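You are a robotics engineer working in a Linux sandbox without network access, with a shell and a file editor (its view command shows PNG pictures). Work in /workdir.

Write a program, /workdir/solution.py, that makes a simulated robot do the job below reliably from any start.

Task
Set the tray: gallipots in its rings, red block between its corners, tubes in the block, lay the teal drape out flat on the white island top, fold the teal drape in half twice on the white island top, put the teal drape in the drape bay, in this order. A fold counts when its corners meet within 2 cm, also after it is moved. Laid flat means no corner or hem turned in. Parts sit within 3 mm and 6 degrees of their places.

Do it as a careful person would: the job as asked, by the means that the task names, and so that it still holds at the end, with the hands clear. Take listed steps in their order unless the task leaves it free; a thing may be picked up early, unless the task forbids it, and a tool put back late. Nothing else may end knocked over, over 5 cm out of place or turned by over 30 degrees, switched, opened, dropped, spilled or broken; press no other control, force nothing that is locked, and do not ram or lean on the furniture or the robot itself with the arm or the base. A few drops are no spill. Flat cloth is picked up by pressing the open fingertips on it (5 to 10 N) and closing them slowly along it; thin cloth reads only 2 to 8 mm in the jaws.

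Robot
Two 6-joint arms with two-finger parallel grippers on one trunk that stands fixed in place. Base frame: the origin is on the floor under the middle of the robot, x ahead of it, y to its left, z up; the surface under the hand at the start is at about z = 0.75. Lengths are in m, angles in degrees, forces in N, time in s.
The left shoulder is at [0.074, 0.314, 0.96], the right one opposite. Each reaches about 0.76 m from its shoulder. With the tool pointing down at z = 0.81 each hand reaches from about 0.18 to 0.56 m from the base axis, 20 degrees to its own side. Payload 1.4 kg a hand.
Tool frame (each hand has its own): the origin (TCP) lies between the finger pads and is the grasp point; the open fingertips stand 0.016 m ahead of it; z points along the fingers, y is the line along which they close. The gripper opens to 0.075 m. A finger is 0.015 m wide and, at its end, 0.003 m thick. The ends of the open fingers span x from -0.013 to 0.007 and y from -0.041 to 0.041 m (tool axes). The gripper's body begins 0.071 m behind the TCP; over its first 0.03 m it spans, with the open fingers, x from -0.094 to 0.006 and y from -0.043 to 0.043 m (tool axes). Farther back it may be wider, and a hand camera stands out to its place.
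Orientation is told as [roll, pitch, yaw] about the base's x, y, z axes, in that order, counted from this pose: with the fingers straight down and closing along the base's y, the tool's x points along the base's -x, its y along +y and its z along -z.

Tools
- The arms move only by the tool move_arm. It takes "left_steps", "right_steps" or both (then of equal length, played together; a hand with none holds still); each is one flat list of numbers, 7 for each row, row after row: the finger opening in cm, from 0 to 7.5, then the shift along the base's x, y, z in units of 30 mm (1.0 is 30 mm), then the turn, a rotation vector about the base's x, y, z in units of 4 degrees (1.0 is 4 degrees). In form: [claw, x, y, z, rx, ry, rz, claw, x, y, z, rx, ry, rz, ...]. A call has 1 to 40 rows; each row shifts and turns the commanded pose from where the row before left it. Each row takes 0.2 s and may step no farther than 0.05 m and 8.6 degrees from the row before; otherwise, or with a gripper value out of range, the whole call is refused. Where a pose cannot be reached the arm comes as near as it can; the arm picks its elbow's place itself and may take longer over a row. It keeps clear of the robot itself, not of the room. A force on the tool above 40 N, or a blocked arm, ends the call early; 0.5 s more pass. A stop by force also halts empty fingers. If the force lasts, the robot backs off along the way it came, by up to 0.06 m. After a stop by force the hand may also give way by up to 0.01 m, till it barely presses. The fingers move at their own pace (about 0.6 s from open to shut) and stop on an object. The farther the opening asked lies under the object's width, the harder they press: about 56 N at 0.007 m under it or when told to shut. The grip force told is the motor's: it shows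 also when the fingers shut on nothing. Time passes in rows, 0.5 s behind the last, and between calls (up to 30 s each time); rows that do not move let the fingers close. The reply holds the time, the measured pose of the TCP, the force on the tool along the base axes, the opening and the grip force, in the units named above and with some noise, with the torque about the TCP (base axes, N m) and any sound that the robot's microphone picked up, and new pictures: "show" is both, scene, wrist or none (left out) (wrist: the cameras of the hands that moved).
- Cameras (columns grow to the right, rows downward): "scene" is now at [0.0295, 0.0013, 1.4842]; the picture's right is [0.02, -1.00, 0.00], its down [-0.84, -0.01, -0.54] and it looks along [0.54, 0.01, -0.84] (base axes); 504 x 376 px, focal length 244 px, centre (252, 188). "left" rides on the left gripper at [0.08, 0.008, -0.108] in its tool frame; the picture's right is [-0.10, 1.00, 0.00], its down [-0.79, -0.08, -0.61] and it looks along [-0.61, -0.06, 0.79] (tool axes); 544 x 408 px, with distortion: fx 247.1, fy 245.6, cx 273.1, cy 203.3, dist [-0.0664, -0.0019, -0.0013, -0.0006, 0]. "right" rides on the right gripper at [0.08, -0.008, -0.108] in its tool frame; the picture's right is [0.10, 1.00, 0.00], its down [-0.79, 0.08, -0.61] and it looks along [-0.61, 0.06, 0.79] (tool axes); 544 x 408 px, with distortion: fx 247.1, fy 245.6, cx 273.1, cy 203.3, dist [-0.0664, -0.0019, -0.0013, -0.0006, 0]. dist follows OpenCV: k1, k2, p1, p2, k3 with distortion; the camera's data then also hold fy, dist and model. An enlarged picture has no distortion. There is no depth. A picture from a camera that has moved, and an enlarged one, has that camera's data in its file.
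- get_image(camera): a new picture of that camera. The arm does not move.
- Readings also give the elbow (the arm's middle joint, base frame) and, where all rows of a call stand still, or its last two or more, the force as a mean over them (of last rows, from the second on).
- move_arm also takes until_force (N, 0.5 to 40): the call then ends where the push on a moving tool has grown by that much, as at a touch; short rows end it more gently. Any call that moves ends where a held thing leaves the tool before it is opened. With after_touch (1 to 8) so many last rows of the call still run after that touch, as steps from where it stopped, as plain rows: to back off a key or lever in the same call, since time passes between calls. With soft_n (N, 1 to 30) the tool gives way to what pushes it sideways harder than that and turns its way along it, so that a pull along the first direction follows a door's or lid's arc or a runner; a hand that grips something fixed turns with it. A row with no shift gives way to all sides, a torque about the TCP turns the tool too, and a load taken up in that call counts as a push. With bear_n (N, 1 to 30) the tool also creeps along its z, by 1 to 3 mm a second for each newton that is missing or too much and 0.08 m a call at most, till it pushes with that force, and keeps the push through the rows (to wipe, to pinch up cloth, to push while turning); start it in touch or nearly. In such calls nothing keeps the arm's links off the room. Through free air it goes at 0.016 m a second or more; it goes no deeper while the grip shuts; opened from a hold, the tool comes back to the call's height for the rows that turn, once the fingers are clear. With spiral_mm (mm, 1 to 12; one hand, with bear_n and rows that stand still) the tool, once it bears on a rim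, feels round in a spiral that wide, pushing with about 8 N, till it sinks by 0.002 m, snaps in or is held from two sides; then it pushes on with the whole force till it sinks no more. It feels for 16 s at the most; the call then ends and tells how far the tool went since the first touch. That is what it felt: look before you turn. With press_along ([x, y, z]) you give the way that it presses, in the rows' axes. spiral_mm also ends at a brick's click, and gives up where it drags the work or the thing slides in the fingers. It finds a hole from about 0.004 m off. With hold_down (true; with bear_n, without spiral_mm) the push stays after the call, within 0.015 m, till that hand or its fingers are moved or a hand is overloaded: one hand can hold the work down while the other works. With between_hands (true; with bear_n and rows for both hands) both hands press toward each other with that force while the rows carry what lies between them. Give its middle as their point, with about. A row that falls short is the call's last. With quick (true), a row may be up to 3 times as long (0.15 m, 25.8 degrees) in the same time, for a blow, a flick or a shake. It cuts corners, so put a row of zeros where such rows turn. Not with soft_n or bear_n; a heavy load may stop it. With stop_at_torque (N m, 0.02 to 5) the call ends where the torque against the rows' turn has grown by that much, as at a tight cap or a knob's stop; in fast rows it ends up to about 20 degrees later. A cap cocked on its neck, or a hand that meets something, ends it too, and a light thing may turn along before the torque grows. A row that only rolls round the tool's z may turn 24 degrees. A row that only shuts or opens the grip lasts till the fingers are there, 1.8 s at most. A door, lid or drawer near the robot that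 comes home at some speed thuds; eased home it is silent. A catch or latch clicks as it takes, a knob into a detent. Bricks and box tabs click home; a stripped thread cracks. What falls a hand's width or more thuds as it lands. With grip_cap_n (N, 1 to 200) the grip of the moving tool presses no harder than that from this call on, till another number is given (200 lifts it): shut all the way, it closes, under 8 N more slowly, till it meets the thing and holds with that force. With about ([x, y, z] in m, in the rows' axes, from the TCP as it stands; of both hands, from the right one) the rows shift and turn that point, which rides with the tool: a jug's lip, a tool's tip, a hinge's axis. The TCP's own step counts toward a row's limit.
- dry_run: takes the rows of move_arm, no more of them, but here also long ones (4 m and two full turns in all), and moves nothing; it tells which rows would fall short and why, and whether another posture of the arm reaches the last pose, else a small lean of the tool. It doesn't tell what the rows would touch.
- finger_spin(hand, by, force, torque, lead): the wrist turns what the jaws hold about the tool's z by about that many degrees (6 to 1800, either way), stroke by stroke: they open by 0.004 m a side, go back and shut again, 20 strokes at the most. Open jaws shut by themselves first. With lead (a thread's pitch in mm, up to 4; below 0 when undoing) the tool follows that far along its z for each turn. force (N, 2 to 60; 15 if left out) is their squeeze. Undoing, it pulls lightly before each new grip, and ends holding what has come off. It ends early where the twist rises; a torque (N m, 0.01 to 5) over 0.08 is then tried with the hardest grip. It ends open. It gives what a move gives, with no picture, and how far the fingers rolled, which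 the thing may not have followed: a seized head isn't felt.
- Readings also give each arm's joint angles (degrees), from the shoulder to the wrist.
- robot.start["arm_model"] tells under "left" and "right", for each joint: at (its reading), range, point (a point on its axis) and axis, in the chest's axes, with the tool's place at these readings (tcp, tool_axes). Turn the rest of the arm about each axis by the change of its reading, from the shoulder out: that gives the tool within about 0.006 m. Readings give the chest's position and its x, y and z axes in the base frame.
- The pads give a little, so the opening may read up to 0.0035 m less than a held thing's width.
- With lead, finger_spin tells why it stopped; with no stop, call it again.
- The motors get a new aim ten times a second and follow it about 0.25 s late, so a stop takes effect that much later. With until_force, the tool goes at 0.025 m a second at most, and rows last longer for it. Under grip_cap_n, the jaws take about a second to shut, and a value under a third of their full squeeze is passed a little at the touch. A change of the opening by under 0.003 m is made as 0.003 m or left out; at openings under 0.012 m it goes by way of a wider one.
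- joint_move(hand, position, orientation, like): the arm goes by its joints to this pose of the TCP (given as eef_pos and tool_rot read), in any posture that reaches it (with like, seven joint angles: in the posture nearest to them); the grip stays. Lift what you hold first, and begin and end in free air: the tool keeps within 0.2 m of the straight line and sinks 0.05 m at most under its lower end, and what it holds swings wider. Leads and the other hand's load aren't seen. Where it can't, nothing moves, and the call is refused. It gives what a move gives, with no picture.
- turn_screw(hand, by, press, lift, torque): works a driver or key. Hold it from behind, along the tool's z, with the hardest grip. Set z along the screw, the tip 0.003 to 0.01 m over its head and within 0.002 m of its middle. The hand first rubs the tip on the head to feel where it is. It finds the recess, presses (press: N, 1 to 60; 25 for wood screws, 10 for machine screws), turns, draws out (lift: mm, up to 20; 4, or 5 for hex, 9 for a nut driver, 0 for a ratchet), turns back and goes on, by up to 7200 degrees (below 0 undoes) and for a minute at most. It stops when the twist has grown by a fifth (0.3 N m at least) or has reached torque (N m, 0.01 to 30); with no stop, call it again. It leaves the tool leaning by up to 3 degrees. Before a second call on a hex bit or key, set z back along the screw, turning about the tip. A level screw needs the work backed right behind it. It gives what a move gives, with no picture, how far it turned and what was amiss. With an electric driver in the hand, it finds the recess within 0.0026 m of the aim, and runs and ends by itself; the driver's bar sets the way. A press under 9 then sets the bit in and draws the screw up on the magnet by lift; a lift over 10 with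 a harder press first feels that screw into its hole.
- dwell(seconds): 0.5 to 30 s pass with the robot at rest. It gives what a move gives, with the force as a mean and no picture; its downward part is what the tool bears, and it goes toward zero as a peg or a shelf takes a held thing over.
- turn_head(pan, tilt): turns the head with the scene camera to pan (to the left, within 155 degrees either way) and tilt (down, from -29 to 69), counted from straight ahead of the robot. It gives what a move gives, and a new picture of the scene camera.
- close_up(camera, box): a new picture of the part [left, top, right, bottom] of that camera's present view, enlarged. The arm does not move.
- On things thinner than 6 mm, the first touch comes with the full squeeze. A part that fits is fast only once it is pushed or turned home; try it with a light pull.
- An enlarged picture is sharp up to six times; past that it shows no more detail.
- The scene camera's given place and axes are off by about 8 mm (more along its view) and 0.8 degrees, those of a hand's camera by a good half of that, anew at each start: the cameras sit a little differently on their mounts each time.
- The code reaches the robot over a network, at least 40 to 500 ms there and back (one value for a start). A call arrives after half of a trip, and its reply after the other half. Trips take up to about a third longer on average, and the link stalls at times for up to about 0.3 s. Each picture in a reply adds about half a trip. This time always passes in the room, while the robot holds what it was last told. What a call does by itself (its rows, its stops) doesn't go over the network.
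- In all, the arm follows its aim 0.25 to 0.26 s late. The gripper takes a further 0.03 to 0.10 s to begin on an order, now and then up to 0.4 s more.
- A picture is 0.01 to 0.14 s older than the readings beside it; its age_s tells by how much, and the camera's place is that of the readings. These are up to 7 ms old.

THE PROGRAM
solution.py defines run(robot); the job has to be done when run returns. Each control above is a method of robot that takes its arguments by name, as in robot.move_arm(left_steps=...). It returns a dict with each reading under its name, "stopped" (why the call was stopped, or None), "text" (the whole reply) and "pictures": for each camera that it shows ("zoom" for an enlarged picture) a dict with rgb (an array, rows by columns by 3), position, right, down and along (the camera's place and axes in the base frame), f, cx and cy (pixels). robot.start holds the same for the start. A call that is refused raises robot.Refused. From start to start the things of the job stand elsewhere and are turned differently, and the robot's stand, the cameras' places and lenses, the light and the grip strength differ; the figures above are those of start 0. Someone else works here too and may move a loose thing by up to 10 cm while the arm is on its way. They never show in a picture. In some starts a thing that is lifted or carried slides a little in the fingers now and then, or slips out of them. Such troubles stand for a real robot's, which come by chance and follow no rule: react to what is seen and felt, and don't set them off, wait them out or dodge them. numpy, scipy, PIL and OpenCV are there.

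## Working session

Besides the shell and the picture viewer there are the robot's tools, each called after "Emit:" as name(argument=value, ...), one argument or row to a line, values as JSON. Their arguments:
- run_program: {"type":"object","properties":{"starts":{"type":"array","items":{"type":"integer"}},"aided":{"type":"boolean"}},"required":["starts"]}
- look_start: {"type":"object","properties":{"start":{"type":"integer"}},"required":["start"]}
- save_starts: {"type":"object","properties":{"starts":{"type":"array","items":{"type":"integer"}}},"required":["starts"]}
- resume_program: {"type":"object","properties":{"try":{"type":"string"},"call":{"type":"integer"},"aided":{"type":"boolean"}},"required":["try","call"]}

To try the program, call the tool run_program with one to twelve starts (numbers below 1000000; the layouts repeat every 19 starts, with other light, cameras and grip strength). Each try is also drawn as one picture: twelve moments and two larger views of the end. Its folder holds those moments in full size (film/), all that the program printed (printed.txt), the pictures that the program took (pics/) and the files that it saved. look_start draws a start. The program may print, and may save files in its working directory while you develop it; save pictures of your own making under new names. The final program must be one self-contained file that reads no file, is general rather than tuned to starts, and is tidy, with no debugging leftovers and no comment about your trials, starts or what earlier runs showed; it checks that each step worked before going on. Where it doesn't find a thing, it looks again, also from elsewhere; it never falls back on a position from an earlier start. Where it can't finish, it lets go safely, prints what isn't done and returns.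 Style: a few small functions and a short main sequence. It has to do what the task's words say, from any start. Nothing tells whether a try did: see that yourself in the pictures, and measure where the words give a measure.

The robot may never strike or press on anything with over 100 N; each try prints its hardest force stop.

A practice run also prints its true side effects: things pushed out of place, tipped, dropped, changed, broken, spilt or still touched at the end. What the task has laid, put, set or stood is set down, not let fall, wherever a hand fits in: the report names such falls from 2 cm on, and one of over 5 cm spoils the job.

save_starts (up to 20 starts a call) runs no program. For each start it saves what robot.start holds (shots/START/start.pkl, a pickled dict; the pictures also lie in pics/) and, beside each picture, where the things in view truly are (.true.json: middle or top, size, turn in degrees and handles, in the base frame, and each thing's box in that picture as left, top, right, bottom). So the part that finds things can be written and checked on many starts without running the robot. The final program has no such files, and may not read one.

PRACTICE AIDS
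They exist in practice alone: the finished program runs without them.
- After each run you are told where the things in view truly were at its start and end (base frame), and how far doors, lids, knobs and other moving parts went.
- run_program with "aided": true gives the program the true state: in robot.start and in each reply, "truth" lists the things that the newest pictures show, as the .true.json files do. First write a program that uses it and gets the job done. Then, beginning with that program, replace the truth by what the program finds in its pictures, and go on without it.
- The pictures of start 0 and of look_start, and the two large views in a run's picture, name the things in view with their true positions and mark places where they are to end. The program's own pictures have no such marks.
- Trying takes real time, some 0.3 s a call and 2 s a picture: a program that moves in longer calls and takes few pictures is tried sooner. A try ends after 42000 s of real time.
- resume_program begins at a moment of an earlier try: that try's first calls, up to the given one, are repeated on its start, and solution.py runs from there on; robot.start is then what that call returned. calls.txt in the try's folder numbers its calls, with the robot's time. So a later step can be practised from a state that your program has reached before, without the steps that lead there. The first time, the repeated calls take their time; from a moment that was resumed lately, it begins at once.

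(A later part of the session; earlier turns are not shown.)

```bash
cd /workdir && cmp solution.py tmp/final_e.py && wc solution.py
```

```text
 1961 12059 96429 solution.py
```

```bash
cd /workdir && cat dev/p5_drape.py
```

```text
# ---------------------------------------------------------------- holding the drape by a hem

FINGER_END = 0.016
EMPTY = 0.0008                 # shut jaws that read less hold no cloth
TWO_LAYERS = (0.00205, 0.0036)  # what they read on two flat layers
BITE, BESIDE = 0.0365, 0.008   # a hem is taken with one finger so far inside it and one so far beside it
LEANS, ROLLS = np.arange(-36, 73, 6), np.arange(-42, 91, 6)
LOW_TILTS = [(lean, roll) for lean in range(0, 49, 6) for roll in (54, 48, 42)]


class Hold:
    """A hand's place on a hem, so far along it from a corner; `inward` points across the hem into the cloth."""

    def __init__(self, arm, corner, along, reach, inward, yaw=-90, lean=0):
        self.arm, self.corner, self.along, self.reach, self.inward = arm, corner, along, reach, inward
        self.yaw, self.lean, self.roll = yaw, lean, 0
        self.hem = self.start = corner    # the place as sighted, and where the fingers shut
        self.taken = 0                    # how far inside the hem they hold

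    @property
    def tip(self):
        return placed(self.arm.pose, [0, 0, FINGER_END])

    def pose(self, tip, lean, roll):
        """The tool's pose, leaning along the hem and rolled inwards about it, with the fingertips there."""
        unrolled = hand_pose(tip, heading(self.inward) + self.yaw, lean)
        axes = turn(np.cross(self.inward, UP) * np.radians(roll)) @ unrolled[:3, :3]
        return frame(tip - axes @ [0, 0, FINGER_END], axes)

    def place(self, corner):
        """Where the fingertips belong when the corner lies there."""
        return level(corner + (self.along + self.inward) * self.reach, TOP)

    def sight(self, view, doubt):
        """Finds the corner, and the hand's place on the hem, in a picture; tells whether both show."""
        points = teal_outline(view)
        corner = sight_corner(points, self.corner, self.along, self.inward, doubt) if self.reach else self.corner
        hem = None if corner is None else sight_hem(points, corner + self.along * self.reach, self.inward)
        if hem is not None:
            self.corner, self.hem = corner, level(hem, TOP)
        return hem is not None

    def ease(self, tips, roll, other, rolls=ROLLS, force=0):
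        """The lean and roll nearest to the wanted ones that reach these places at ease beside the other arm."""
        best = (np.inf, None)
        for cost, *tilt in sorted((1.5 * abs(a - self.lean) + abs(b - roll), a, b) for a in LEANS for b in rolls):
            if cost >= best[0]:
                break
            for tip in tips:
                cost += self.arm.strain(self.pose(tip, *tilt), other, force) / len(tips) if cost < best[0] else 0
            best = min(best, (cost, tilt), key=lambda option: option[0])
        if best[1] is None:
            raise Failed(f"the drape is out of the {self.arm.side} arm's reach")
        return best[1]


def look_at_hem(rig, hold, tilt):
    """Brings the hand over its place on the hem, and returns a picture that shows the corner."""
    arm = hold.arm
    for back, doubt in ((0.07, 0.04), (0.15, 0.12), (0.07, 0.04), (0.11, 0.04), (0.15, 0.04)):
        tip = level(hold.corner + hold.along * hold.reach + hold.inward * 0.01, TOP)
        away = unit(UP * 0.4 - hold.pose(tip, *hold.ease([tip], tilt, NO_BALLS))[:3, 2])
        over = tip + away * back
        rig.travel({arm: hold.pose(over, *hold.ease([tip + UP * 0.01, over], tilt, rig.hull_beside(arm)))})
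        view = rig.look(arm)
        if hold.sight(view, doubt) and doubt < 0.05:
            return view
    raise Slipped("the drape's hem was not where it had been seen")


def scoop(rig, hold):
    """Presses one fingertip on the cloth, and sweeps the hem up against it with the other."""
    arm, force = hold.arm, 10
    for bite in BITE + np.array([0, 0.003, 0.006, 0.009]):
        arm.opening = opening = bite + BESIDE
        widths = np.r_[np.arange(opening, 0.0115, -0.005), 0]
        tilts = np.degrees(0.0006 / np.maximum(widths, 0.02))
        view, aim = look_at_hem(rig, hold, tilts[0]), bite + 0.0015
        for excess in np.arange(0.002, 0.009, 0.001):
            tip = hold.hem + hold.inward * (aim - opening / 2)
            lean, _ = hold.ease([tip, tip + hold.inward * opening / 2], tilts[0], rig.hull_beside(arm), tilts[:1], force)
            lower = rig.press(arm, hold.pose(tip, lean, tilts[0]), force)
            view.refresh()
            hold.sight(view, 0.04)
            off = (hold.tip - hold.hem) @ hold.inward + opening / 2 - bite
            log('NOTE press', arm.side, round(lower, 4), 'lean', lean, 'off', round(off, 4), 'J3', round(np.degrees(arm.angles[2])))
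            if abs(lower) < 0.004 and -0.0015 < off < excess:
                break
            aim -= np.clip(off / 2, -0.002, 0.002) * (abs(lower) < 0.004)
        inner = level(hold.tip + hold.inward * opening / 2, TOP)
        poses = [hold.pose(inner - hold.inward * max(width, 0.003) / 2, lean, tilt) for width, tilt in zip(widths, tilts)]
        if rig.play({arm: arm.aims(poses[1:], -force * UP)}, {arm: widths[1:]}):
            rig.grip([arm], 0)
        poses = [shifted(pose, UP * 0.012) for pose in poses]
        rig.move({arm: poses[-1:]}, speed=0.05, learn=False)
        hold.taken = (inner - hold.hem) @ hold.inward
        log('NOTE scoop', arm.side, arm.width, 'taken', round(hold.taken, 4), 'reach', round((inner - hold.corner) @ hold.along, 4))
        if arm.width > EMPTY:
            hold.reach, hold.start, hold.lean = (inner - hold.corner) @ hold.along, inner, lean
            return
        rig.play({arm: arm.aims(poses[::-1], np.zeros(3))}, {arm: widths[::-1]})
        rig.move({arm: [shifted(poses[0], UP * 0.04)]})
    raise Failed("the drape's hem could not be picked up")


def gather(rig, hold, slant):
    """Sets a fingertip on the table on either side of a corner, and shuts them on all its layers."""
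    arm, force = hold.arm, 9
    for hold.reach in hold.reach + np.array([0, 0.003, 0.006]):
        arm.opening, hold.lean = min(OPEN, 3 * hold.reach + 0.028), 6
        view, hold.lean = look_at_hem(rig, hold, 0), slant
        for _ in range(4):
            lean, _ = hold.ease([hold.place(hold.corner)], 0, rig.hull_beside(arm), [0], force)
            lower = rig.press(arm, hold.pose(hold.place(hold.corner), lean, 0), force)
            view.refresh()
            hold.sight(view, 0.04)
            if max(abs(lower), apart(hold.tip, hold.place(hold.corner))) < 0.004:
                break
        pose, hold.start = hold.pose(level(hold.tip, TOP), lean, 0), level(hold.tip, TOP)
        widths = np.r_[np.arange(arm.opening - 0.008, 0.0115, -0.008), 0]
        if rig.play({arm: arm.aims([pose] * len(widths), -force * UP)}, {arm: widths}):
            rig.grip([arm], 0)
        log('NOTE key gather', arm.side[0], arm.width, 'lean', lean, ((hold.tip - hold.corner) @ np.c_[hold.inward, hold.along] * 1000).round())
        taken = (hold.tip - hold.corner) @ (hold.inward + hold.along) / 2
        rig.move({arm: [shifted(pose, UP * 0.012)]}, speed=0.05, learn=False)
        if arm.width > EMPTY:
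            hold.reach, hold.taken, hold.lean = taken, taken, lean
            return
        rig.grip([arm], OPEN)
        rig.move({arm: [shifted(pose, UP * 0.05)]})
    raise Failed("the drape's corner could not be picked up")


def lower_finger(hold, tilt, along, inward, up, opening=OPEN):
    """The pose of the rolled hand that has its lower fingertip so far along, inwards and up from the corner."""
    across = hold.inward * np.cos(np.radians(tilt[1])) + UP * np.sin(np.radians(tilt[1]))
    tip = level(hold.corner, TOP + up) + hold.along * along + hold.inward * inward
    return hold.pose(tip + across * (opening / 2 + 0.003), *tilt)


def easiest_tilt(rig, hold, steps):
    """The least strain with which the lower finger takes these steps, and the lean and roll for it."""
    other = rig.hull_beside(hold.arm) - [0, 0, 0, 0.008]
    return min((max(hold.arm.strain(lower_finger(hold, tilt, *step), other) for step in steps)
                + 0.1 * abs(tilt[0] - 24) - tilt[1], tilt) for tilt in LOW_TILTS)


def face_corner(rig, hold, last_step):
    """Sets the lower finger on the top in front of the corner, and finds the corner from there."""
    arm, points, beside = hold.arm, survey_drape(rig), (0.01, -0.028)
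    arm.opening, hold.corner = OPEN, points[(points @ (hold.along + hold.inward)).argmin()]
    _, tilt = easiest_tilt(rig, hold, [(*beside, 0), last_step])
    log('PEEK', _N[0]); log('NOTE trace', arm.side[0], tilt, mm(hold.corner[:2]))
    rig.travel({arm: lower_finger(hold, tilt, *beside, 0.05)})
    rig.feel_top(arm, lower_finger(hold, tilt, *beside, 0), 4)
    seen = sight_corner(teal_outline(rig.look(arm)), hold.corner, hold.along, hold.inward, 0.05)
    hold.corner = hold.corner if seen is None else seen


def slip_under(rig, hold, holder, depth, space):
    """Slides the lower finger under the hem beside the hand that holds it up; tells whether cloth covers it now."""
    arm, (far, aside) = hold.arm, (holder.tip - hold.corner) @ np.c_[hold.along, hold.inward]
    stroke, ways = np.array([(0, -0.042, 0.022), (0, -0.016, 0.018), (0, -0.011, 0.002), (-0.055, depth - 0.012, 0)]), []
    for along in far - space - np.array([0, 0.006, 0.015, 0.025, 0.035]):
        hem = (aside - holder.taken) * along / far
        steps, entry = stroke + (along, hem, 0), hold.corner + hold.along * along + hold.inward * hem
        strain, tilt = easiest_tilt(rig, hold, steps)
        ways.append((strain - 2000 * along, tilt, steps, level(entry, TOP + 0.008)))
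    _, tilt, steps, guess = min(ways, key=lambda way: way[0])
    hold.lean, hold.roll = tilt
    log('NOTE trace in', mm([far, aside, far - steps[0][0]]), tilt)
    if rig.move({arm: [shifted(arm.pose, UP * 0.015), lower_finger(hold, tilt, *steps[0])]}, 0.08):
        return False
    hem = sight_hem(teal_outline(rig.look(arm), guess[2]), guess, hold.inward, 0.04)
    log('PEEKB', _N[0]); log('NOTE key hem', None if hem is None else mm((hem - guess) @ hold.inward))
    poses = [shifted(lower_finger(hold, tilt, *step), 0 if hem is None else hem - guess) for step in steps]
    if rig.move({arm: poses[1:3]}, 0.06):
        return False
    log(TRUTH and log('PEEKS', rig.look(holder.arm).n) or None); log(TRUTH and log('PEEKD', rig.look(arm).n) or None)
    if rig.move({arm: poses[2:]}, 0.05, -0.6 * UP):
        return False
    view = rig.look(arm)
    log('PEEKE', _N[0])
    finger = [[(0, np.copysign(y, -arm.pose[2, 1]), 0.008) for y in np.linspace(0.035, 0.045, 11)]]
    return view.sample(teal_mask(view).astype(np.float32), placed(arm.pose, finger)).min() > 0.5


def raised(hold, height):
    """Where a hand holds its corner up so that the hem runs taut to the other corner."""
    return hold.start + (hold.inward + hold.along / 3) * height ** 2 / 0.2 + UP * height


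def run_to_corner(rig, hold, holder, steps):
    """Runs the lower finger along under the hem, slackens it and shuts the jaws; tells whether they hold two layers."""
    arm, (_, tilt) = hold.arm, easiest_tilt(rig, hold, [steps[0], steps[-1]])
    halfway = lower_finger(hold, np.mean([tilt, (hold.lean, hold.roll)], 0), 0.06, steps[0][1] + 0.006, 0.001)
    poses, (hold.lean, hold.roll) = [lower_finger(hold, tilt, *step) for step in steps], tilt
    if rig.move({arm: [halfway, poses[0]]}, speed=0.05, push=-1.5 * UP):
        return False
    log(TRUTH and log('PEEKC', rig.look(arm).n) or None)
    carry(rig, {holder: [holder.tip + holder.along * V('give', 0.01) - UP * V('sink', 0.008)]}, speed=0.05)
    if rig.play({arm: arm.aims(poses, np.zeros(3))}, {arm: [step[3] for step in steps]}):
        rig.grip([arm], 0)
    log('NOTE key traced', arm.side[0], arm.width); peek(rig, arm); pairs(rig, 't')
    return TWO_LAYERS[0] < arm.width < TWO_LAYERS[1]


def take_corner(rig, hold, holder, lift, space):
    """Takes a corner by its faces; the other hand holds the hem up so high, and so far from where the finger enters."""
    for height, depth in ((lift, 0.028), (lift + 0.004, 0.032)):
        steps = [(0.02, depth, 0.007 * (1 - width / OPEN), width) for width in (*np.arange(OPEN, 0.012, -0.01), 0)]
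        carry(rig, {holder: [raised(holder, height)]}, speed=0.08)
        face_corner(rig, hold, steps[-1])
        if slip_under(rig, hold, holder, depth, space) and run_to_corner(rig, hold, holder, steps):
            hold.reach, hold.taken, hold.start = 0.023, 0.014, level(hold.tip, TOP)
            return
        log('NOTE key missed')
        hold.arm.opening = max(hold.arm.opening, 0.02)
        way_out = np.array([[0, 0.005], [0.045, 0.01], [0.045, 0.07]]) @ [-hold.inward, UP]
        carry(rig, {hold: hold.tip + way_out}, speed=0.06)
        rest(rig, [hold.arm])
    raise Slipped("the drape's corner could not be taken between the fingers")


def carry(rig, ways, tilts=None, speed=0.12, push=(0, 0, 0)):
    """Takes the fingertips of each hold through its points, all in step; tilts holds yaw, lean and roll for each."""
    last, paths = {hold: hold.tip for hold in ways}, {hold.arm: [] for hold in ways}
    hulls = {arm: arm.hull(arm.angles + arm.offsets) for arm in rig.arms}
    for index, ends in enumerate(zip(*ways.values())):
        count = int(max(np.linalg.norm(end - last[hold]) for hold, end in zip(ways, ends)) / (0.6 * speed)) + 1
        for hold, tilt in zip(ways, np.broadcast_to(tilts[index], (2, 3)) if tilts else []):
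            hold.yaw, hold.lean, hold.roll = tilt
        for tips in np.linspace(list(last.values()), ends, count + 1)[1:]:
            for hold, tip in zip(ways, tips):
                arm, other = hold.arm, hulls[rig.other(hold.arm)]
                pose = hold.pose(tip, *hold.ease([tip], hold.roll, other))
                paths[arm].append(pose)
                hulls[arm] = arm.hull(arm.solve(pose)[0] + arm.offsets)
        last = dict(zip(ways, ends))
    if rig.move(paths, speed=speed, push=push) or any(hold.arm.opening == 0 and hold.arm.width < EMPTY for hold in ways):
        raise Slipped("the drape slipped out of the fingers")


def settle_tips(rig, ends):
    for _ in range(2):
        off = {hold: [end] for hold, end in ends.items() if np.linalg.norm(end - hold.tip) > 0.0015}
        if off:
            carry(rig, off)


def let_go(rig, ends, opening=0.06, stroke=()):
    """Opens the fingers at these places just over the top, so that the hem unrolls, and withdraws by way of a stroke."""
    settle_tips(rig, ends)
    log(note_release(rig, ends))
    arms = [hold.arm for hold in ends]
    rig.grip(arms, opening, round(opening / 0.02))
    way = np.array([*stroke, (0.03, 0.09)] if stroke else [(0, 0.06), (0, 0.11)])
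    carry(rig, {hold: level(hold.tip, TOP) + way @ [hold.inward, UP] for hold in ends}, speed=0.06 if stroke else 0.12)
    rest(rig, arms)


def rest(rig, arms):
    for arm in arms[::-1]:
        rig.travel({arm: rest_pose(arm)})


# ---------------------------------------------------------------- sliding the drape under the fingertips
< truncated lines 270-355 >
...rig))
        for arm, order in zip(rig.arms, ([3, 0, 1], [2, 1, 0])):
            draw_out(rig, arm, ends[order], FLAT[0], [0.015, 0.025], 0.01)
        points = survey_drape(rig)
        log('PEEK', _N[0]); corners(); log('NOTE key blunt', np.array(blunt_corners(points)).astype(int))
        if has_size(points, FLAT, 0.013) and not any(blunt_corners(points)):
            return
    raise Failed("the drape would not lie flat")


def far_corner(view, hold, guess, doubts):
    """The corner that lies across the cloth from this hold, as near to the guess as it shows; or None."""
    points = teal_outline(view)
    sightings = [sight_corner(points, guess, hold.along, -hold.inward, doubt) for doubt in doubts]
    return next((corner for corner in sightings if corner is not None), None)


def near_holds(rig, reach, yaw=-90):
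    left, right, far_right, far_left = four_corners(survey_drape(rig))
    way = unit(far_left + far_right - left - right)
    across = np.cross(way, UP)
    return [Hold(*place, reach, way, yaw) for place in zip(rig.arms, (left, right), (across, -across))]


class Fold:
    """Two held corners on their way to the free ones; leads tell how far aside and short of these to let go."""

    def __init__(self, rig, holds, length, leads):
        self.rig, self.holds, self.leads, self.way = rig, holds, leads, holds[0].inward
        self.length, self.taken = length, np.mean([hold.taken for hold in holds])
        self.half = length / 2 - 0.018 - self.taken
        self.free, self.unseen, self.bias = {}, set(holds), np.zeros(3)

    def feel(self, tilts):
        """Touches the top with each hand, tilted as it is to land, to learn how high it then really is."""
        path = np.array([[0, 0.035], [-0.005, 0.04], [-0.01, 0.04]]) @ [self.way, UP]
        carry(self.rig, {hold: hold.start + hold.along * 0.003 + path for hold in self.holds}, tilts)
        for hold in self.holds:
            pose = hold.arm.pose
            log(None); before = hold.arm.offsets
            self.rig.feel_top(hold.arm, shifted(pose, UP * (TOP + 0.006 - hold.tip[2]) - self.way * 0.01), 4)
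            self.rig.move({hold.arm: [pose]}, speed=0.08, learn=False)
            log('NOTE key felt', hold.arm.side[0], mm(hold.arm.point[2] - hold.arm.true_tool(hold.arm.angles, hold.arm.told, before)[2, 3]))

    def draw_up(self, far, tilts):
        """Lifts the held corners till the free ones are drawn to this distance from the robot."""
        near = np.mean([hold.corner[0] for hold in self.holds])
        ahead, high = 0.25 - near - self.taken, self.length + 0.325 - self.taken - far
        rise = np.array([[0, 0.06], [ahead, self.half], [ahead, high], [ahead + 0.03, self.half]]) @ [self.way, UP]
        carry(self.rig, {hold: hold.start + hold.along * 0.003 + rise for hold in self.holds}, tilts)
        self.free = {hold: hold.corner + self.way * (far - near) for hold in self.holds}
        self.look()

    def sight(self, hold, view, doubts=(0.06, 0.1)):
        """Looks for the corner on which this hold is to land; one that has not been seen yet is taken to move with it."""
        corner = far_corner(view, hold, self.free[hold], doubts)
        log(note_free(hold, corner, self.free))
        if corner is not None and view.pose[2, 3] > TOP + 0.085:
            self.unseen, shift = self.unseen - {hold}, corner - self.free[hold]
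            for other in self.unseen | {hold}:
                self.free[other] = self.free[other] + shift

    def ends(self, height):
        return {hold: level(self.free[hold] + self.bias, TOP + height)
                + hold.along * (hold.reach + aside) - self.way * (hold.taken + short)
                for hold, (aside, short) in zip(self.holds, self.leads)}

    def close_in(self, stages, tilts=None):
        """Takes the hands through places so far short of their ends and so high."""
        path = np.array(stages) @ [-self.way, UP]
        carry(self.rig, {hold: end + path for hold, end in self.ends(0).items()}, tilts, 0.09)

    def look(self):
        for hold in self.holds[::-1]:
            self.sight(hold, self.rig.look(hold.arm))

    def lay_over(self, *stages):
        for stage in stages:
            self.close_in([self.half * np.array(stage)])
            self.look()

    def landing_line(self):
        """Where, along the hem, the head sees that the right hand belongs for the side edges to meet; or None."""
        right, free = self.holds[1], self.free[self.holds[1]]
        view = self.rig.zoom(np.vstack([around(right.tip, 0.04), around(free, 0.05)]))
        log('PEEKG', _N[0])
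        held, loose = teal_outline(view, right.tip[2]) - right.tip, teal_outline(view)
        loose = loose[(held @ self.way > 0.03) & (apart(loose, free) < 0.06)]
        edge = loose[apart(loose[:, None], loose + self.way * 0.012).min(1, initial=1) < 0.003]
        held = held[(np.abs(held @ self.way - 0.006) < 0.018) & (np.abs(held @ right.along) < 0.045)]
        if min(len(edge), len(held)) < 3:
            return None
        overhang = -held[(held @ right.along).argmin()] @ (right.along + 0.6 * self.way)
        log('NOTE mark', mm(np.median(edge, axis=0)[:2]), 'overhang', mm(overhang))
        return np.median(edge @ right.along) + overhang

    def descend(self, tilts):
        """Lays the held corners over till they are just above the free ones; the head has a share in the aim."""
        right, lines = self.holds[1], []
        for short, high in ((0.68, 0.8), (0.54, 0.68), (0.35, 0.5)):
            self.lay_over((short, high))
            line = self.landing_line() if high > 0.6 else None
            lines += [] if line is None else [line]
            if lines:
                aside = np.mean(lines) - (self.ends(0)[right] - self.bias) @ right.along
                self.bias += right.along * (0.4 * aside - self.bias @ right.along)
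        self.close_in([(0.022, 0.035), (0.006, 0.02)], tilts)
        self.close_in([(0, 0.018)])

    def shortfall(self):
        """How far the right hand, close above the free corner, still has to go ahead, as its camera sees from aside."""
        right = self.holds[1]
        view = self.rig.look(right.arm)
        eye, rays = view.origin - right.tip, teal_outline(view) - view.origin
        points = eye - rays * ((eye @ right.along + 0.02) / np.maximum(rays @ right.along, 1e-6))[:, None]
        ahead = points[points[:, 2] < 0.002] @ self.way
        return ahead.max() - 0.0285 if len(ahead) else np.inf

    def home_in(self, tilts):
        """Lands the held corners by sight, anew from above if the cloth slides away."""
        self.descend(tilts[1:])
        for play in (0.0055, 0.006, 0.007, 0.009):
            short = self.shortfall()
            log('NOTE key home', mm(short), 'bias', mm(self.bias[:2]), 'off', mm(self.holds[1].tip - self.ends(0.018)[self.holds[1]]))
            if abs(short) < play:
                return
            self.close_in([(0.022, 0.035), (0.05, 0.075)], tilts[1::-1])
            self.bias += self.way * np.clip(0.7 * short, -0.012, 0.012) * np.isfinite(short)
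            self.descend(tilts[1:])


def check_size(rig, sides, play, fault):
    if not has_size(survey_drape(rig), sides, play):
        raise Failed(fault)


def flip_hem(rig, spot, way, clear):
    """Pins the cloth with one fingertip, and opens the other one along it to push a turned hem over."""
    arm, force, widths = rig.left if spot[1] > -0.08 else rig.right, 7, np.linspace(0.015, OPEN, 13)
    hold, tilts = Hold(arm, spot, np.cross(way, UP), 0, way), np.degrees(clear / widths)
    lean, _ = hold.ease([spot, spot + way * 0.06], tilts[-1], rig.hull_beside(arm), tilts[-1:], force)
    poses = [hold.pose(level(spot, CLOTH) + way * width / 2, lean, tilt) for width, tilt in zip(widths, tilts)]
    arm.opening = widths[0]
    rig.travel({arm: shifted(poses[0], UP * 0.04)})
    rig.feel_top(arm, poses[0], force)
    rig.play({arm: arm.aims(poses[1:], -force * UP)}, {arm: widths[1:]})
    log(TRUTH and log('PEEKL', rig.look(arm).n) or None)
    way_out = np.array([[0, 0.007], [0.02, 0.009], [0.02, 0.05]]) @ [way, UP]
    carry(rig, {hold: level(hold.tip, CLOTH) + way_out}, speed=0.05)
    rest(rig, [arm])


def unroll_hem(rig, margin, contrast):
    """Turns the hem of the folded drape's top layer out, wherever it has stayed turned back."""
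    for share, clear in ((30, 0.0015), (85, 0.0008), (50, 0.0003), (15, 0), (70, -0.0005), (30, -0.001), (None, None)):
        view, points = picture_drape(rig)
        corners = four_corners(points)
        lip, way = turned_hem(view, corners, margin, contrast), unit([-1, -1, 1, 1] @ corners)
        if not len(lip):
            return
        log('NOTE key lip', len(lip)); log('PEEK', _N[0]); pairs(None, 'key')
        if share:
            asides, backs = ((lip - corners[3]) @ np.c_[np.cross(way, UP), -way]).T
            aside = np.percentile(asides, share, method="nearest")
            back = np.percentile(backs[np.abs(asides - aside) < 0.02], 85) + 0.028
            spot = corners[3] + np.cross(way, UP) * np.clip(aside, 0.025, apart(*corners[2:]) - 0.025) - way * back
            flip_hem(rig, spot, way, clear)
    raise Failed("the drape's hem stays turned back")


def fold_once(rig, tray):
    holds = near_holds(rig, 0.015)
    for hold in holds[::-1]:
        scoop(rig, hold)
    fold = Fold(rig, holds, DRAPE[0], V('leads1', [(0.001, 0.013), (0.008, -0.001)]))
    fold.draw_up(max(0.46, tray[0, 3] + 0.145), [(-90, 0, 0)] * 4)
    fold.lay_over((0.5, 0.7), (0.27, 0.5))
    fold.close_in([(0.02, 0.047), (0, 0.027)], [[(-90, 30, roll), (-90, 0, roll)] for roll in (-18, -30)])
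    let_go(rig, fold.ends(0.027))
    unroll_hem(rig, margin=0.014, contrast=0.1)
    check_size(rig, DRAPE / [2, 1], 0.025, "the corners of the first fold do not meet")


def left_bound(tray):
    """How far to the left the folded drape may swing, well clear of the tray and within both hands' reach."""
    return placed(tray, TRAY_RIM)[:, 1].min() / 3 - 0.035


def turn_strip(rig, tray):
    """Turns the folded drape to the right by a quarter, sliding it under the fingertips of both hands."""
    corners = four_corners(survey_drape(rig))
    turned = heading(max([[1, -1, -1, 1], [-1, -1, 1, 1]] @ corners, key=np.linalg.norm)) - 90
    knots = np.add(V('knots', [[0.42, -0.235, -30], [0.445, -0.215, -60], [0.455, -0.165, -94]]), [0, left_bound(tray), 0])
    knots = np.vstack([[*corners.mean(0)[:2], turned], knots[[*(knots[:2, 2] < turned), True]]])
    path = np.vstack([knots[0], *(np.linspace(a, b, 4)[1:] for a, b in zip(knots, knots[1:]))])
    lefts, rights = np.swapaxes([placed(upright(level(place, CLOTH), place[2]), V('spots', [[-0.075, 0.075, 0], [0.01, -0.128, 0]]))
                                 for place in path], 0, 1)
    left = touch_cloth(rig, rig.left, lefts[0], 4, 0.004, V('left_yaw', -18), roll=V('left_roll', 24))
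    right = touch_cloth(rig, rig.right, rights[0], 4, 0.004, V('turn_yaw', 75), lean=12)
    tilts = [[(left.yaw + angle * V('follow', 1.25), 0, V('left_roll', 24)), (right.yaw + angle, 12, 0)] for angle in path[1:, 2] - path[0, 2]]
    carry(rig, {left: lefts[1:], right: rights[1:]}, tilts, V('turn_speed', 0.08), -4 * UP)
    lift_fingers(rig, [left, right])
    rest(rig, rig.arms)


def make_room(rig, tray):
    """Slides the turned strip away, so that both hands fit in at its near end."""
    corners = four_corners(survey_drape(rig))
    shift = [min(0.43, tray[0, 3] + 0.11) - corners[:2, 0].min(), left_bound(tray) - 0.085 - corners[0, 1], 0]
    slide_cloth(rig, rig.right, corners.mean(0) - [0, 0.016, 0], shift)
    rest(rig, [rig.right])
    draw_out(rig, rig.right, four_corners(survey_drape(rig))[:3], STRIP[1], [0.06, 0.045], 0.05)
    check_size(rig, STRIP, 0.04, "the first fold came apart as the drape was turned")


def take_end(rig):
    """Takes both corners at the near end of the strip by their faces: each hand holds the end up for the other."""
    holds = left, right = near_holds(rig, 0.012, -45)
    corners, right.yaw = [hold.corner for hold in holds], 90
    gather(rig, left, V('slant', 30))
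    carry(rig, {left: [raised(left, height) for height in (0.02, 0.035, 0.046)]},
          [(-55, 42, 0), (-72, 48, 0), (-90, 60, -12)], 0.1)
    take_corner(rig, right, left, V('lift', 0.045), V('space', 0.026))
    carry(rig, {left: [raised(left, 0.035), raised(left, 0.012) - left.inward * 0.012],
                right: [raised(right, 0.025), raised(right, 0.04)]},
          [[(-70, 36, 0), (90, 36, 30)], [(-45, 30, 0), (90, 54, 0)]], 0.08)
    let_go(rig, {left: left.tip}, 0.05)
    log(pairs(rig, 'g'))
    left.yaw = -90
    take_corner(rig, left, right, 0.044, 0.042)
    left.reach = max(0.036, apart(*corners) - right.reach - apart(left.tip, right.tip) - 0.022)
    log('NOTE key reach', mm([left.reach, apart(*corners), apart(left.tip, right.tip)]))
    for hold in holds:
        hold.corner = np.mean(corners, 0) - hold.along * STRIP[1] / 2
        hold.start = level(hold.corner + hold.along * hold.reach + hold.inward * right.reach, TOP)
    return holds


def fold_again(rig, tray):
    make_room(rig, tray)
    tilts = [[(-90, 24, roll), (90, 42, roll)] for roll in (24, 0, -24, -36)]
    fold = Fold(rig, take_end(rig), DRAPE[1], V('leads2', [(-0.001, 0.043), (0.004, 0.011)]))
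    fold.feel(tilts[:3])
    fold.draw_up(0.46, tilts[1:2] * 4)
    log(None); BOX[0] = fold.free[fold.holds[1]] + [[0.07, 0.25, 0], [-0.19, -0.08, 0]]
    fold.home_in(tilts[1:])
    let_go(rig, fold.ends(0.018), 0.04, [(0.02, 0.022), (0.035, 0.037)])
    log('PEEKZ', rig.zoom(BOX.pop()).n); BOX.append(None)
    unroll_hem(rig, margin=0.085, contrast=0.19)
    check_size(rig, DRAPE[::-1] / 2, 0.032, "the corners of the second fold do not meet")


def stow(rig, tray):
    """Slides the packet beside the bay, and draws it over the rim by the corner where its creases meet."""
    corners = four_corners(survey_drape(rig))
    log(pairs(None, 'key p', FOUR))
    slide_cloth(rig, rig.right, corners.mean(0), level(placed(tray, BAY + [-0.01, -0.2, 0]), CLOTH) - corners[0])
    rest(rig, [rig.right])
    hold = near_holds(rig, V('stow_reach', 0.014), -45)[0]
    log(pairs(None, 'key s', FOUR))
    gather(rig, hold, 42)
    log(pairs(rig, 'key h', FOUR))
    hold.inward = tray[:3, 0]
    path = placed(tray, BAY + [[0.035, -0.19, 0.04], [0.07, -0.125, 0.05], [0.045, -0.02, 0.04], [0.005, 0.058, 0.03],
                               [-0.073, V('bay_y', 0.094), 0.014]])
    carry(rig, {hold: path}, [(yaw, 24, 0) for yaw in (-58, -78, -74, -65, -54)], 0.08)
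    log(pairs(rig, 'key c', FOUR))
    let_go(rig, {hold: path[-1]})
    points = placed(np.linalg.inv(tray), survey_drape(rig)) - BAY
    log('NOTE key bay', mm(points.min(0)[:2]), mm(points.max(0)[:2])); pairs(None, 'key b', FOUR)
    if np.abs(points[:, :2]).max() > BAY_HALF + 0.025:
        raise Failed("the drape does not lie within its bay")
```

```bash
cd /workdir && cat dev/p4_drape_sight.py && cat tmp/pk.py && sed -n 268,358p dev/p5_drape.py
```

```text
# ---------------------------------------------------------------- seeing the drape

CLOTH = TOP + 0.002                 # height of the drape's hems
DRAPE = np.array([0.412, 0.353])    # its length and width
FLAT = np.array([0.415, 0.353])     # the sides of its outline as it lies open
STRIP = np.array([0.362, 0.199])    # the same once it is folded and turned


def teal_mask(view):
    """The drape's pixels, with those that its sheen makes pale."""
    red, green, blue = colours(view)
    hue, strength = (blue < 1.12 * green) & (blue > red), (green - red - 4) / (green + red + 1)
    _, labels = cv2.connectedComponents((hue & (strength > 0.075)).astype(np.uint8))
    sure = np.bincount(labels[hue & (strength > 0.22)], minlength=labels.max() + 1)
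    return (sure > np.maximum(20, 0.02 * np.bincount(labels.ravel())))[labels] & (labels > 0)


def teal_outline(view, z=CLOTH):
    """Points along the drape's outline, where it shows against something light."""
    mask = teal_mask(view)
    if mask.sum() < 100:
        return np.zeros((0, 3))
    pixels = outline(view, mask, view.rgb[..., 0])
    lightest = cv2.dilate(colours(view)[0], np.ones((17, 17)))[tuple(np.round(pixels).astype(int).T[::-1])]
    return view.on_level(pixels[lightest > 1.3 * np.median(view.rgb[..., 0][mask]) + 15], z)


def picture_drape(rig):
    """An enlarged picture of the drape from the head, and the drape's outline in it."""
    for view in head_views(rig):
        patches = [view.on_level(pixels_of(blob), CLOTH) for blob in blobs(teal_mask(view), 300)]
        patch = next((patch for patch in patches if np.linalg.norm(patch.mean(0)[:2]) < 0.85), None)
        if patch is not None and view.shows(view.project(patch)).all():
            hull = cv2.convexHull(flat_points(patch))
            close = rig.zoom(np.vstack([patch + [0.03, 0.03, 0], patch - [0.03, 0.03, 0]]))
            points = teal_outline(close)
            points = points[[cv2.pointPolygonTest(hull, point, True) > -0.015 for point in flat_points(points)]]
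            if len(points) > 100:
                return close, points
    raise Failed("the drape was not found")


def survey_drape(rig):
    return picture_drape(rig)[1]


def near_hem(points):
    """The left and right ends of the widest side that faces the robot and is about straight."""
    hull = cv2.approxPolyDP(cv2.convexHull(flat_points(points)), 0.005, True)[:, 0]
    hull = np.c_[hull, np.full(len(hull), CLOTH)]
    sides = [(a, b) for a in hull for b in hull
             if a[1] > b[1] and ((a - hull) @ np.cross(unit(a - b), UP)).max() < 0.022]
    return max(sides, key=lambda side: side[0][1] - side[1][1])


def four_corners(points):
    """The corners of an outline: near left, near right, far right and far left."""
    yaw = wrapped(cv2.minAreaRect(flat_points(points))[2], 90)
    return np.array([points[(points @ toward(yaw + angle)).argmax()] for angle in (135, 225, 315, 45)])


def side_lengths(corners):
    return np.linalg.norm(corners - np.roll(corners, -1, axis=0), axis=1)


def sight_corner(points, guess, along, inward, doubt):
    """The corner of an outline, near the guess, from which its sides run these two ways; or None."""
    near = points[np.linalg.norm((points - guess)[:, :2], axis=1) < doubt + 0.015]
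    if not len(near):
        return None
    tip = corner = near[(near @ (along + inward)).argmin()]
    for way, across in ((along, inward), (inward, along)):
        run, aside = (points - tip) @ way, (points - tip) @ across
        aside = aside[(np.abs(run - 0.02) < 0.011) & (np.abs(aside + 0.4 * run) < run)]
        if len(aside) < 3:
            return None
        corner = corner + across * np.median(aside)
    return corner if apart(corner, guess) < doubt else None


def sight_hem(points, guess, inward, doubt=0.03):
    """The point of an outline that lies straight in or out from the guess; or None."""
    depth, aside = (points - guess) @ inward, (points - guess) @ np.cross(UP, inward)
    depth = depth[(np.abs(aside) < 0.025) & (np.abs(depth) < doubt)]
    return guess + inward * np.median(depth) if len(depth) >= 6 else None


def has_size(points, sides, play):
    """Whether an outline is a rectangle with these sides, ahead and across, so that nothing is turned in or out."""
    corners = four_corners(points)
    polygon = flat_points(corners)
    astray = np.percentile([abs(cv2.pointPolygonTest(polygon, point, True)) for point in flat_points(points)], 99)
    log('NOTE size', ((side_lengths(corners) - np.tile(sides[::-1], 2)) * 1000).round(), round(astray * 1000))
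    return max(*np.abs(side_lengths(corners) - np.tile(sides[::-1], 2)), astray - 0.005) < play


def blunt_corners(points):
    """Tells for each corner whether its tip is turned in."""
    corners = four_corners(points)
    return [np.ptp(points[(points - corner) @ way < 0.006] @ np.cross(UP, way)) > 0.023
            for corner, way in zip(corners, unit(corners.mean(0) - corners))]


def turned_hem(view, corners, margin, contrast):
    """Points where the folded drape's top layer has an edge well short of the far side, right of a margin."""
    back, side = unit([1, 1, -1, -1] @ corners), corners[2] - corners[3]
    far_side = corners[3] + np.outer(np.arange(margin, np.linalg.norm(side) - 0.014, 0.0012), unit(side))
    grid = far_side + np.arange(0.025, 0.095, 0.001)[:, None, None] * back
    shade = cv2.blur(np.log(view.sample(colours(view)[1], grid) + 10), (7, 1))
    edges = np.abs(shade[3:] - shade[:-3]) > contrast
    return grid[3:][edges & (edges.any(0).sum() > 20)]
# collects packet pictures after fold 2
exec(open('/workdir/tmp/dev.py').read())
import json,re,os
def log(*a): pass
def packets(lo=150):
    for d in sorted(glob.glob('/workdir/runs/1[5-9]?_start*')):
        run=d.split('/')[-1]
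        if int(run[:3])<lo: continue
        try:
            if os.path.exists(d+'/log.txt'):
                T=open(d+'/log.txt').read()
                if 'PEEKZ' not in T: continue
                n=int(re.findall(r'PEEKZ (\d+)',T)[-1]); ks=[k for k in views(run) if k>n]; v=lv(run,ks[1])
                tag=''.join(re.findall(r'NOTE fold_again .* max (\d+)',T))
            else:
                if 'Stopped' in open(d+'/printed.txt').read(): continue
                f=[f for f in sorted(glob.glob(d+'/pics/*zoom.png')) if json.load(open(f[:-3]+'json'))['position'][2]>1.35][-4]
                j=json.load(open(f[:-3]+'json')); j['rgb']=cv2.imread(f)[...,::-1]
                v=View(j,lambda c:c,colour_cast(j['rgb'])); tag='F'
            yield run.replace('start','')+' '+tag,v
        except Exception as e: pass

# ---------------------------------------------------------------- sliding the drape under the fingertips

def touch_cloth(rig, arm, point, force, opening=0.012, yaw=None, lean=0, roll=0):
    """Presses the fingertips on the cloth, rolled away from the shoulder by so much, and returns the hand's place."""
    tip, bearing = level(point, CLOTH), arm.bearing(point)
    hold = Hold(arm, tip, toward(bearing + 90), 0, toward(bearing), 0 if yaw is None else yaw - bearing, lean)
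    pose = hold.pose(tip, *hold.ease([tip, tip + UP * 0.04], roll, rig.hull_beside(arm), [roll], force))
    arm.opening = opening
    rig.travel({arm: shifted(pose, UP * 0.04)})
    rig.feel_top(arm, pose, force)
    return hold


def lift_fingers(rig, holds):
    carry(rig, {hold: hold.tip + np.outer([0.012, 0.045], UP) for hold in holds}, speed=0.08)


def slide_cloth(rig, arm, point, shift):
    """Presses the fingertips on the cloth and slides it along."""
    hold = touch_cloth(rig, arm, point, 5)
    end, way = hold.tip + shift, unit(shift)
    for lead in (0, 1, 1):
        short = (end - hold.tip) @ way
        if short > 0.002:
            carry(rig, {hold: [end + way * short * lead]}, speed=0.04, push=5 * (0.5 * way - UP))
    lift_fingers(rig, [hold])


# ---------------------------------------------------------------- spreading, folding and stowing the drape

def within_reach(rig):
    """The ends of the drape's near hem, after they have been pushed clear of the robot."""
    for _ in range(3):
        left, right = near_hem(survey_drape(rig))
        across = unit(left - right)
        ends = [(rig.left, left, -across), (rig.right, right, across)]
        close = [(arm, end, along) for arm, end, along in ends if end[0] < 0.258]
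        for arm, end, along in close:
            slide_cloth(rig, arm, end + np.cross(across, UP) * 0.05 + along * 0.05, toward(0) * (0.28 - end[0]))
            rest(rig, [arm])
        if not close:
            return left, right
    raise Failed("the drape's hem lies too near the robot")


def spread(rig, tray):
    """Lifts the drape by its near hem till it hangs free, swings it out and lays it down towards the robot."""
    left, right = within_reach(rig)
    across = unit(left - right)
    inward = np.cross(across, UP)
    holds = [Hold(rig.left, left, -across, 0.015, inward), Hold(rig.right, right, across, 0.015, inward)]
    for hold in holds:
        scoop(rig, hold)
    high = DRAPE[0] - holds[0].taken + V('clear', 0.045)
    carry(rig, {hold: [hold.start + inward * 0.1 + UP * 0.17, hold.start + inward * 0.12 + UP * high] for hold in holds},
          [(-90, 0, 20), (-90, 0, 60)])
    rim = placed(tray, TRAY_RIM).min(0)
    corner = level([max(0.262, rim[0] - 0.017), rim[1] - 0.037], TOP)
    span, run = DRAPE[1] + 0.006 - holds[0].reach - holds[1].reach, 0.625 - corner[0]
    for hold in holds:
        hold.inward, hold.lean = toward(0), 0
    ends = {hold: corner + [hold.taken, -holds[0].reach - aside, 0] for hold, aside in zip(holds, (0, span))}
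    carry(rig, {hold: [end + [run - 0.135, 0, high]] for hold, end in ends.items()}, [(-90, 0, 75)])
    rig.call("dwell", seconds=1.5)
    log(hang(rig))
    path = np.array([[run, 0, high], [run, 0, high - V('drop', 0.026)], [run, 0, high - 0.07], [run - 0.025, 0, run - 0.025],
                     [0.2, 0, 0.225], [0.04, 0, 0.07]])
    tilts = [(-90, 0, roll) for roll in (75, 75, 75, 70, 45, 36)]
    carry(rig, {hold: end + path for hold, end in ends.items()}, tilts, speed=0.23)
    ends = {hold: end + [0.006, 0, 0.028] for hold, end in ends.items()}
    carry(rig, {hold: [end] for hold, end in ends.items()}, speed=0.08)
    let_go(rig, ends)


def draw_out(rig, arm, corners, length, inset, farthest):
    """Draws the second of three corners away from the first if a ridge keeps their side short of its length."""
    inwards, short = unit(corners[::2] - corners[1]), length - apart(*corners[:2])
    if short > 0.012:
        log('NOTE key draw', arm.side[0], mm(short))
        slide_cloth(rig, arm, corners[1] + inset @ inwards, -inwards[0] * min(short - 0.004, farthest))
        rest(rig, [arm])


def lay_flat(rig, tray):
    for _ in range(4):
        spread(rig, tray)
        ends = four_corners(survey_drape(rig))
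        for arm, order in zip(rig.arms, ([3, 0, 1], [2, 1, 0])):
            draw_out(rig, arm, ends[order], FLAT[0], [0.015, 0.025], 0.01)
        points = survey_drape(rig)
```

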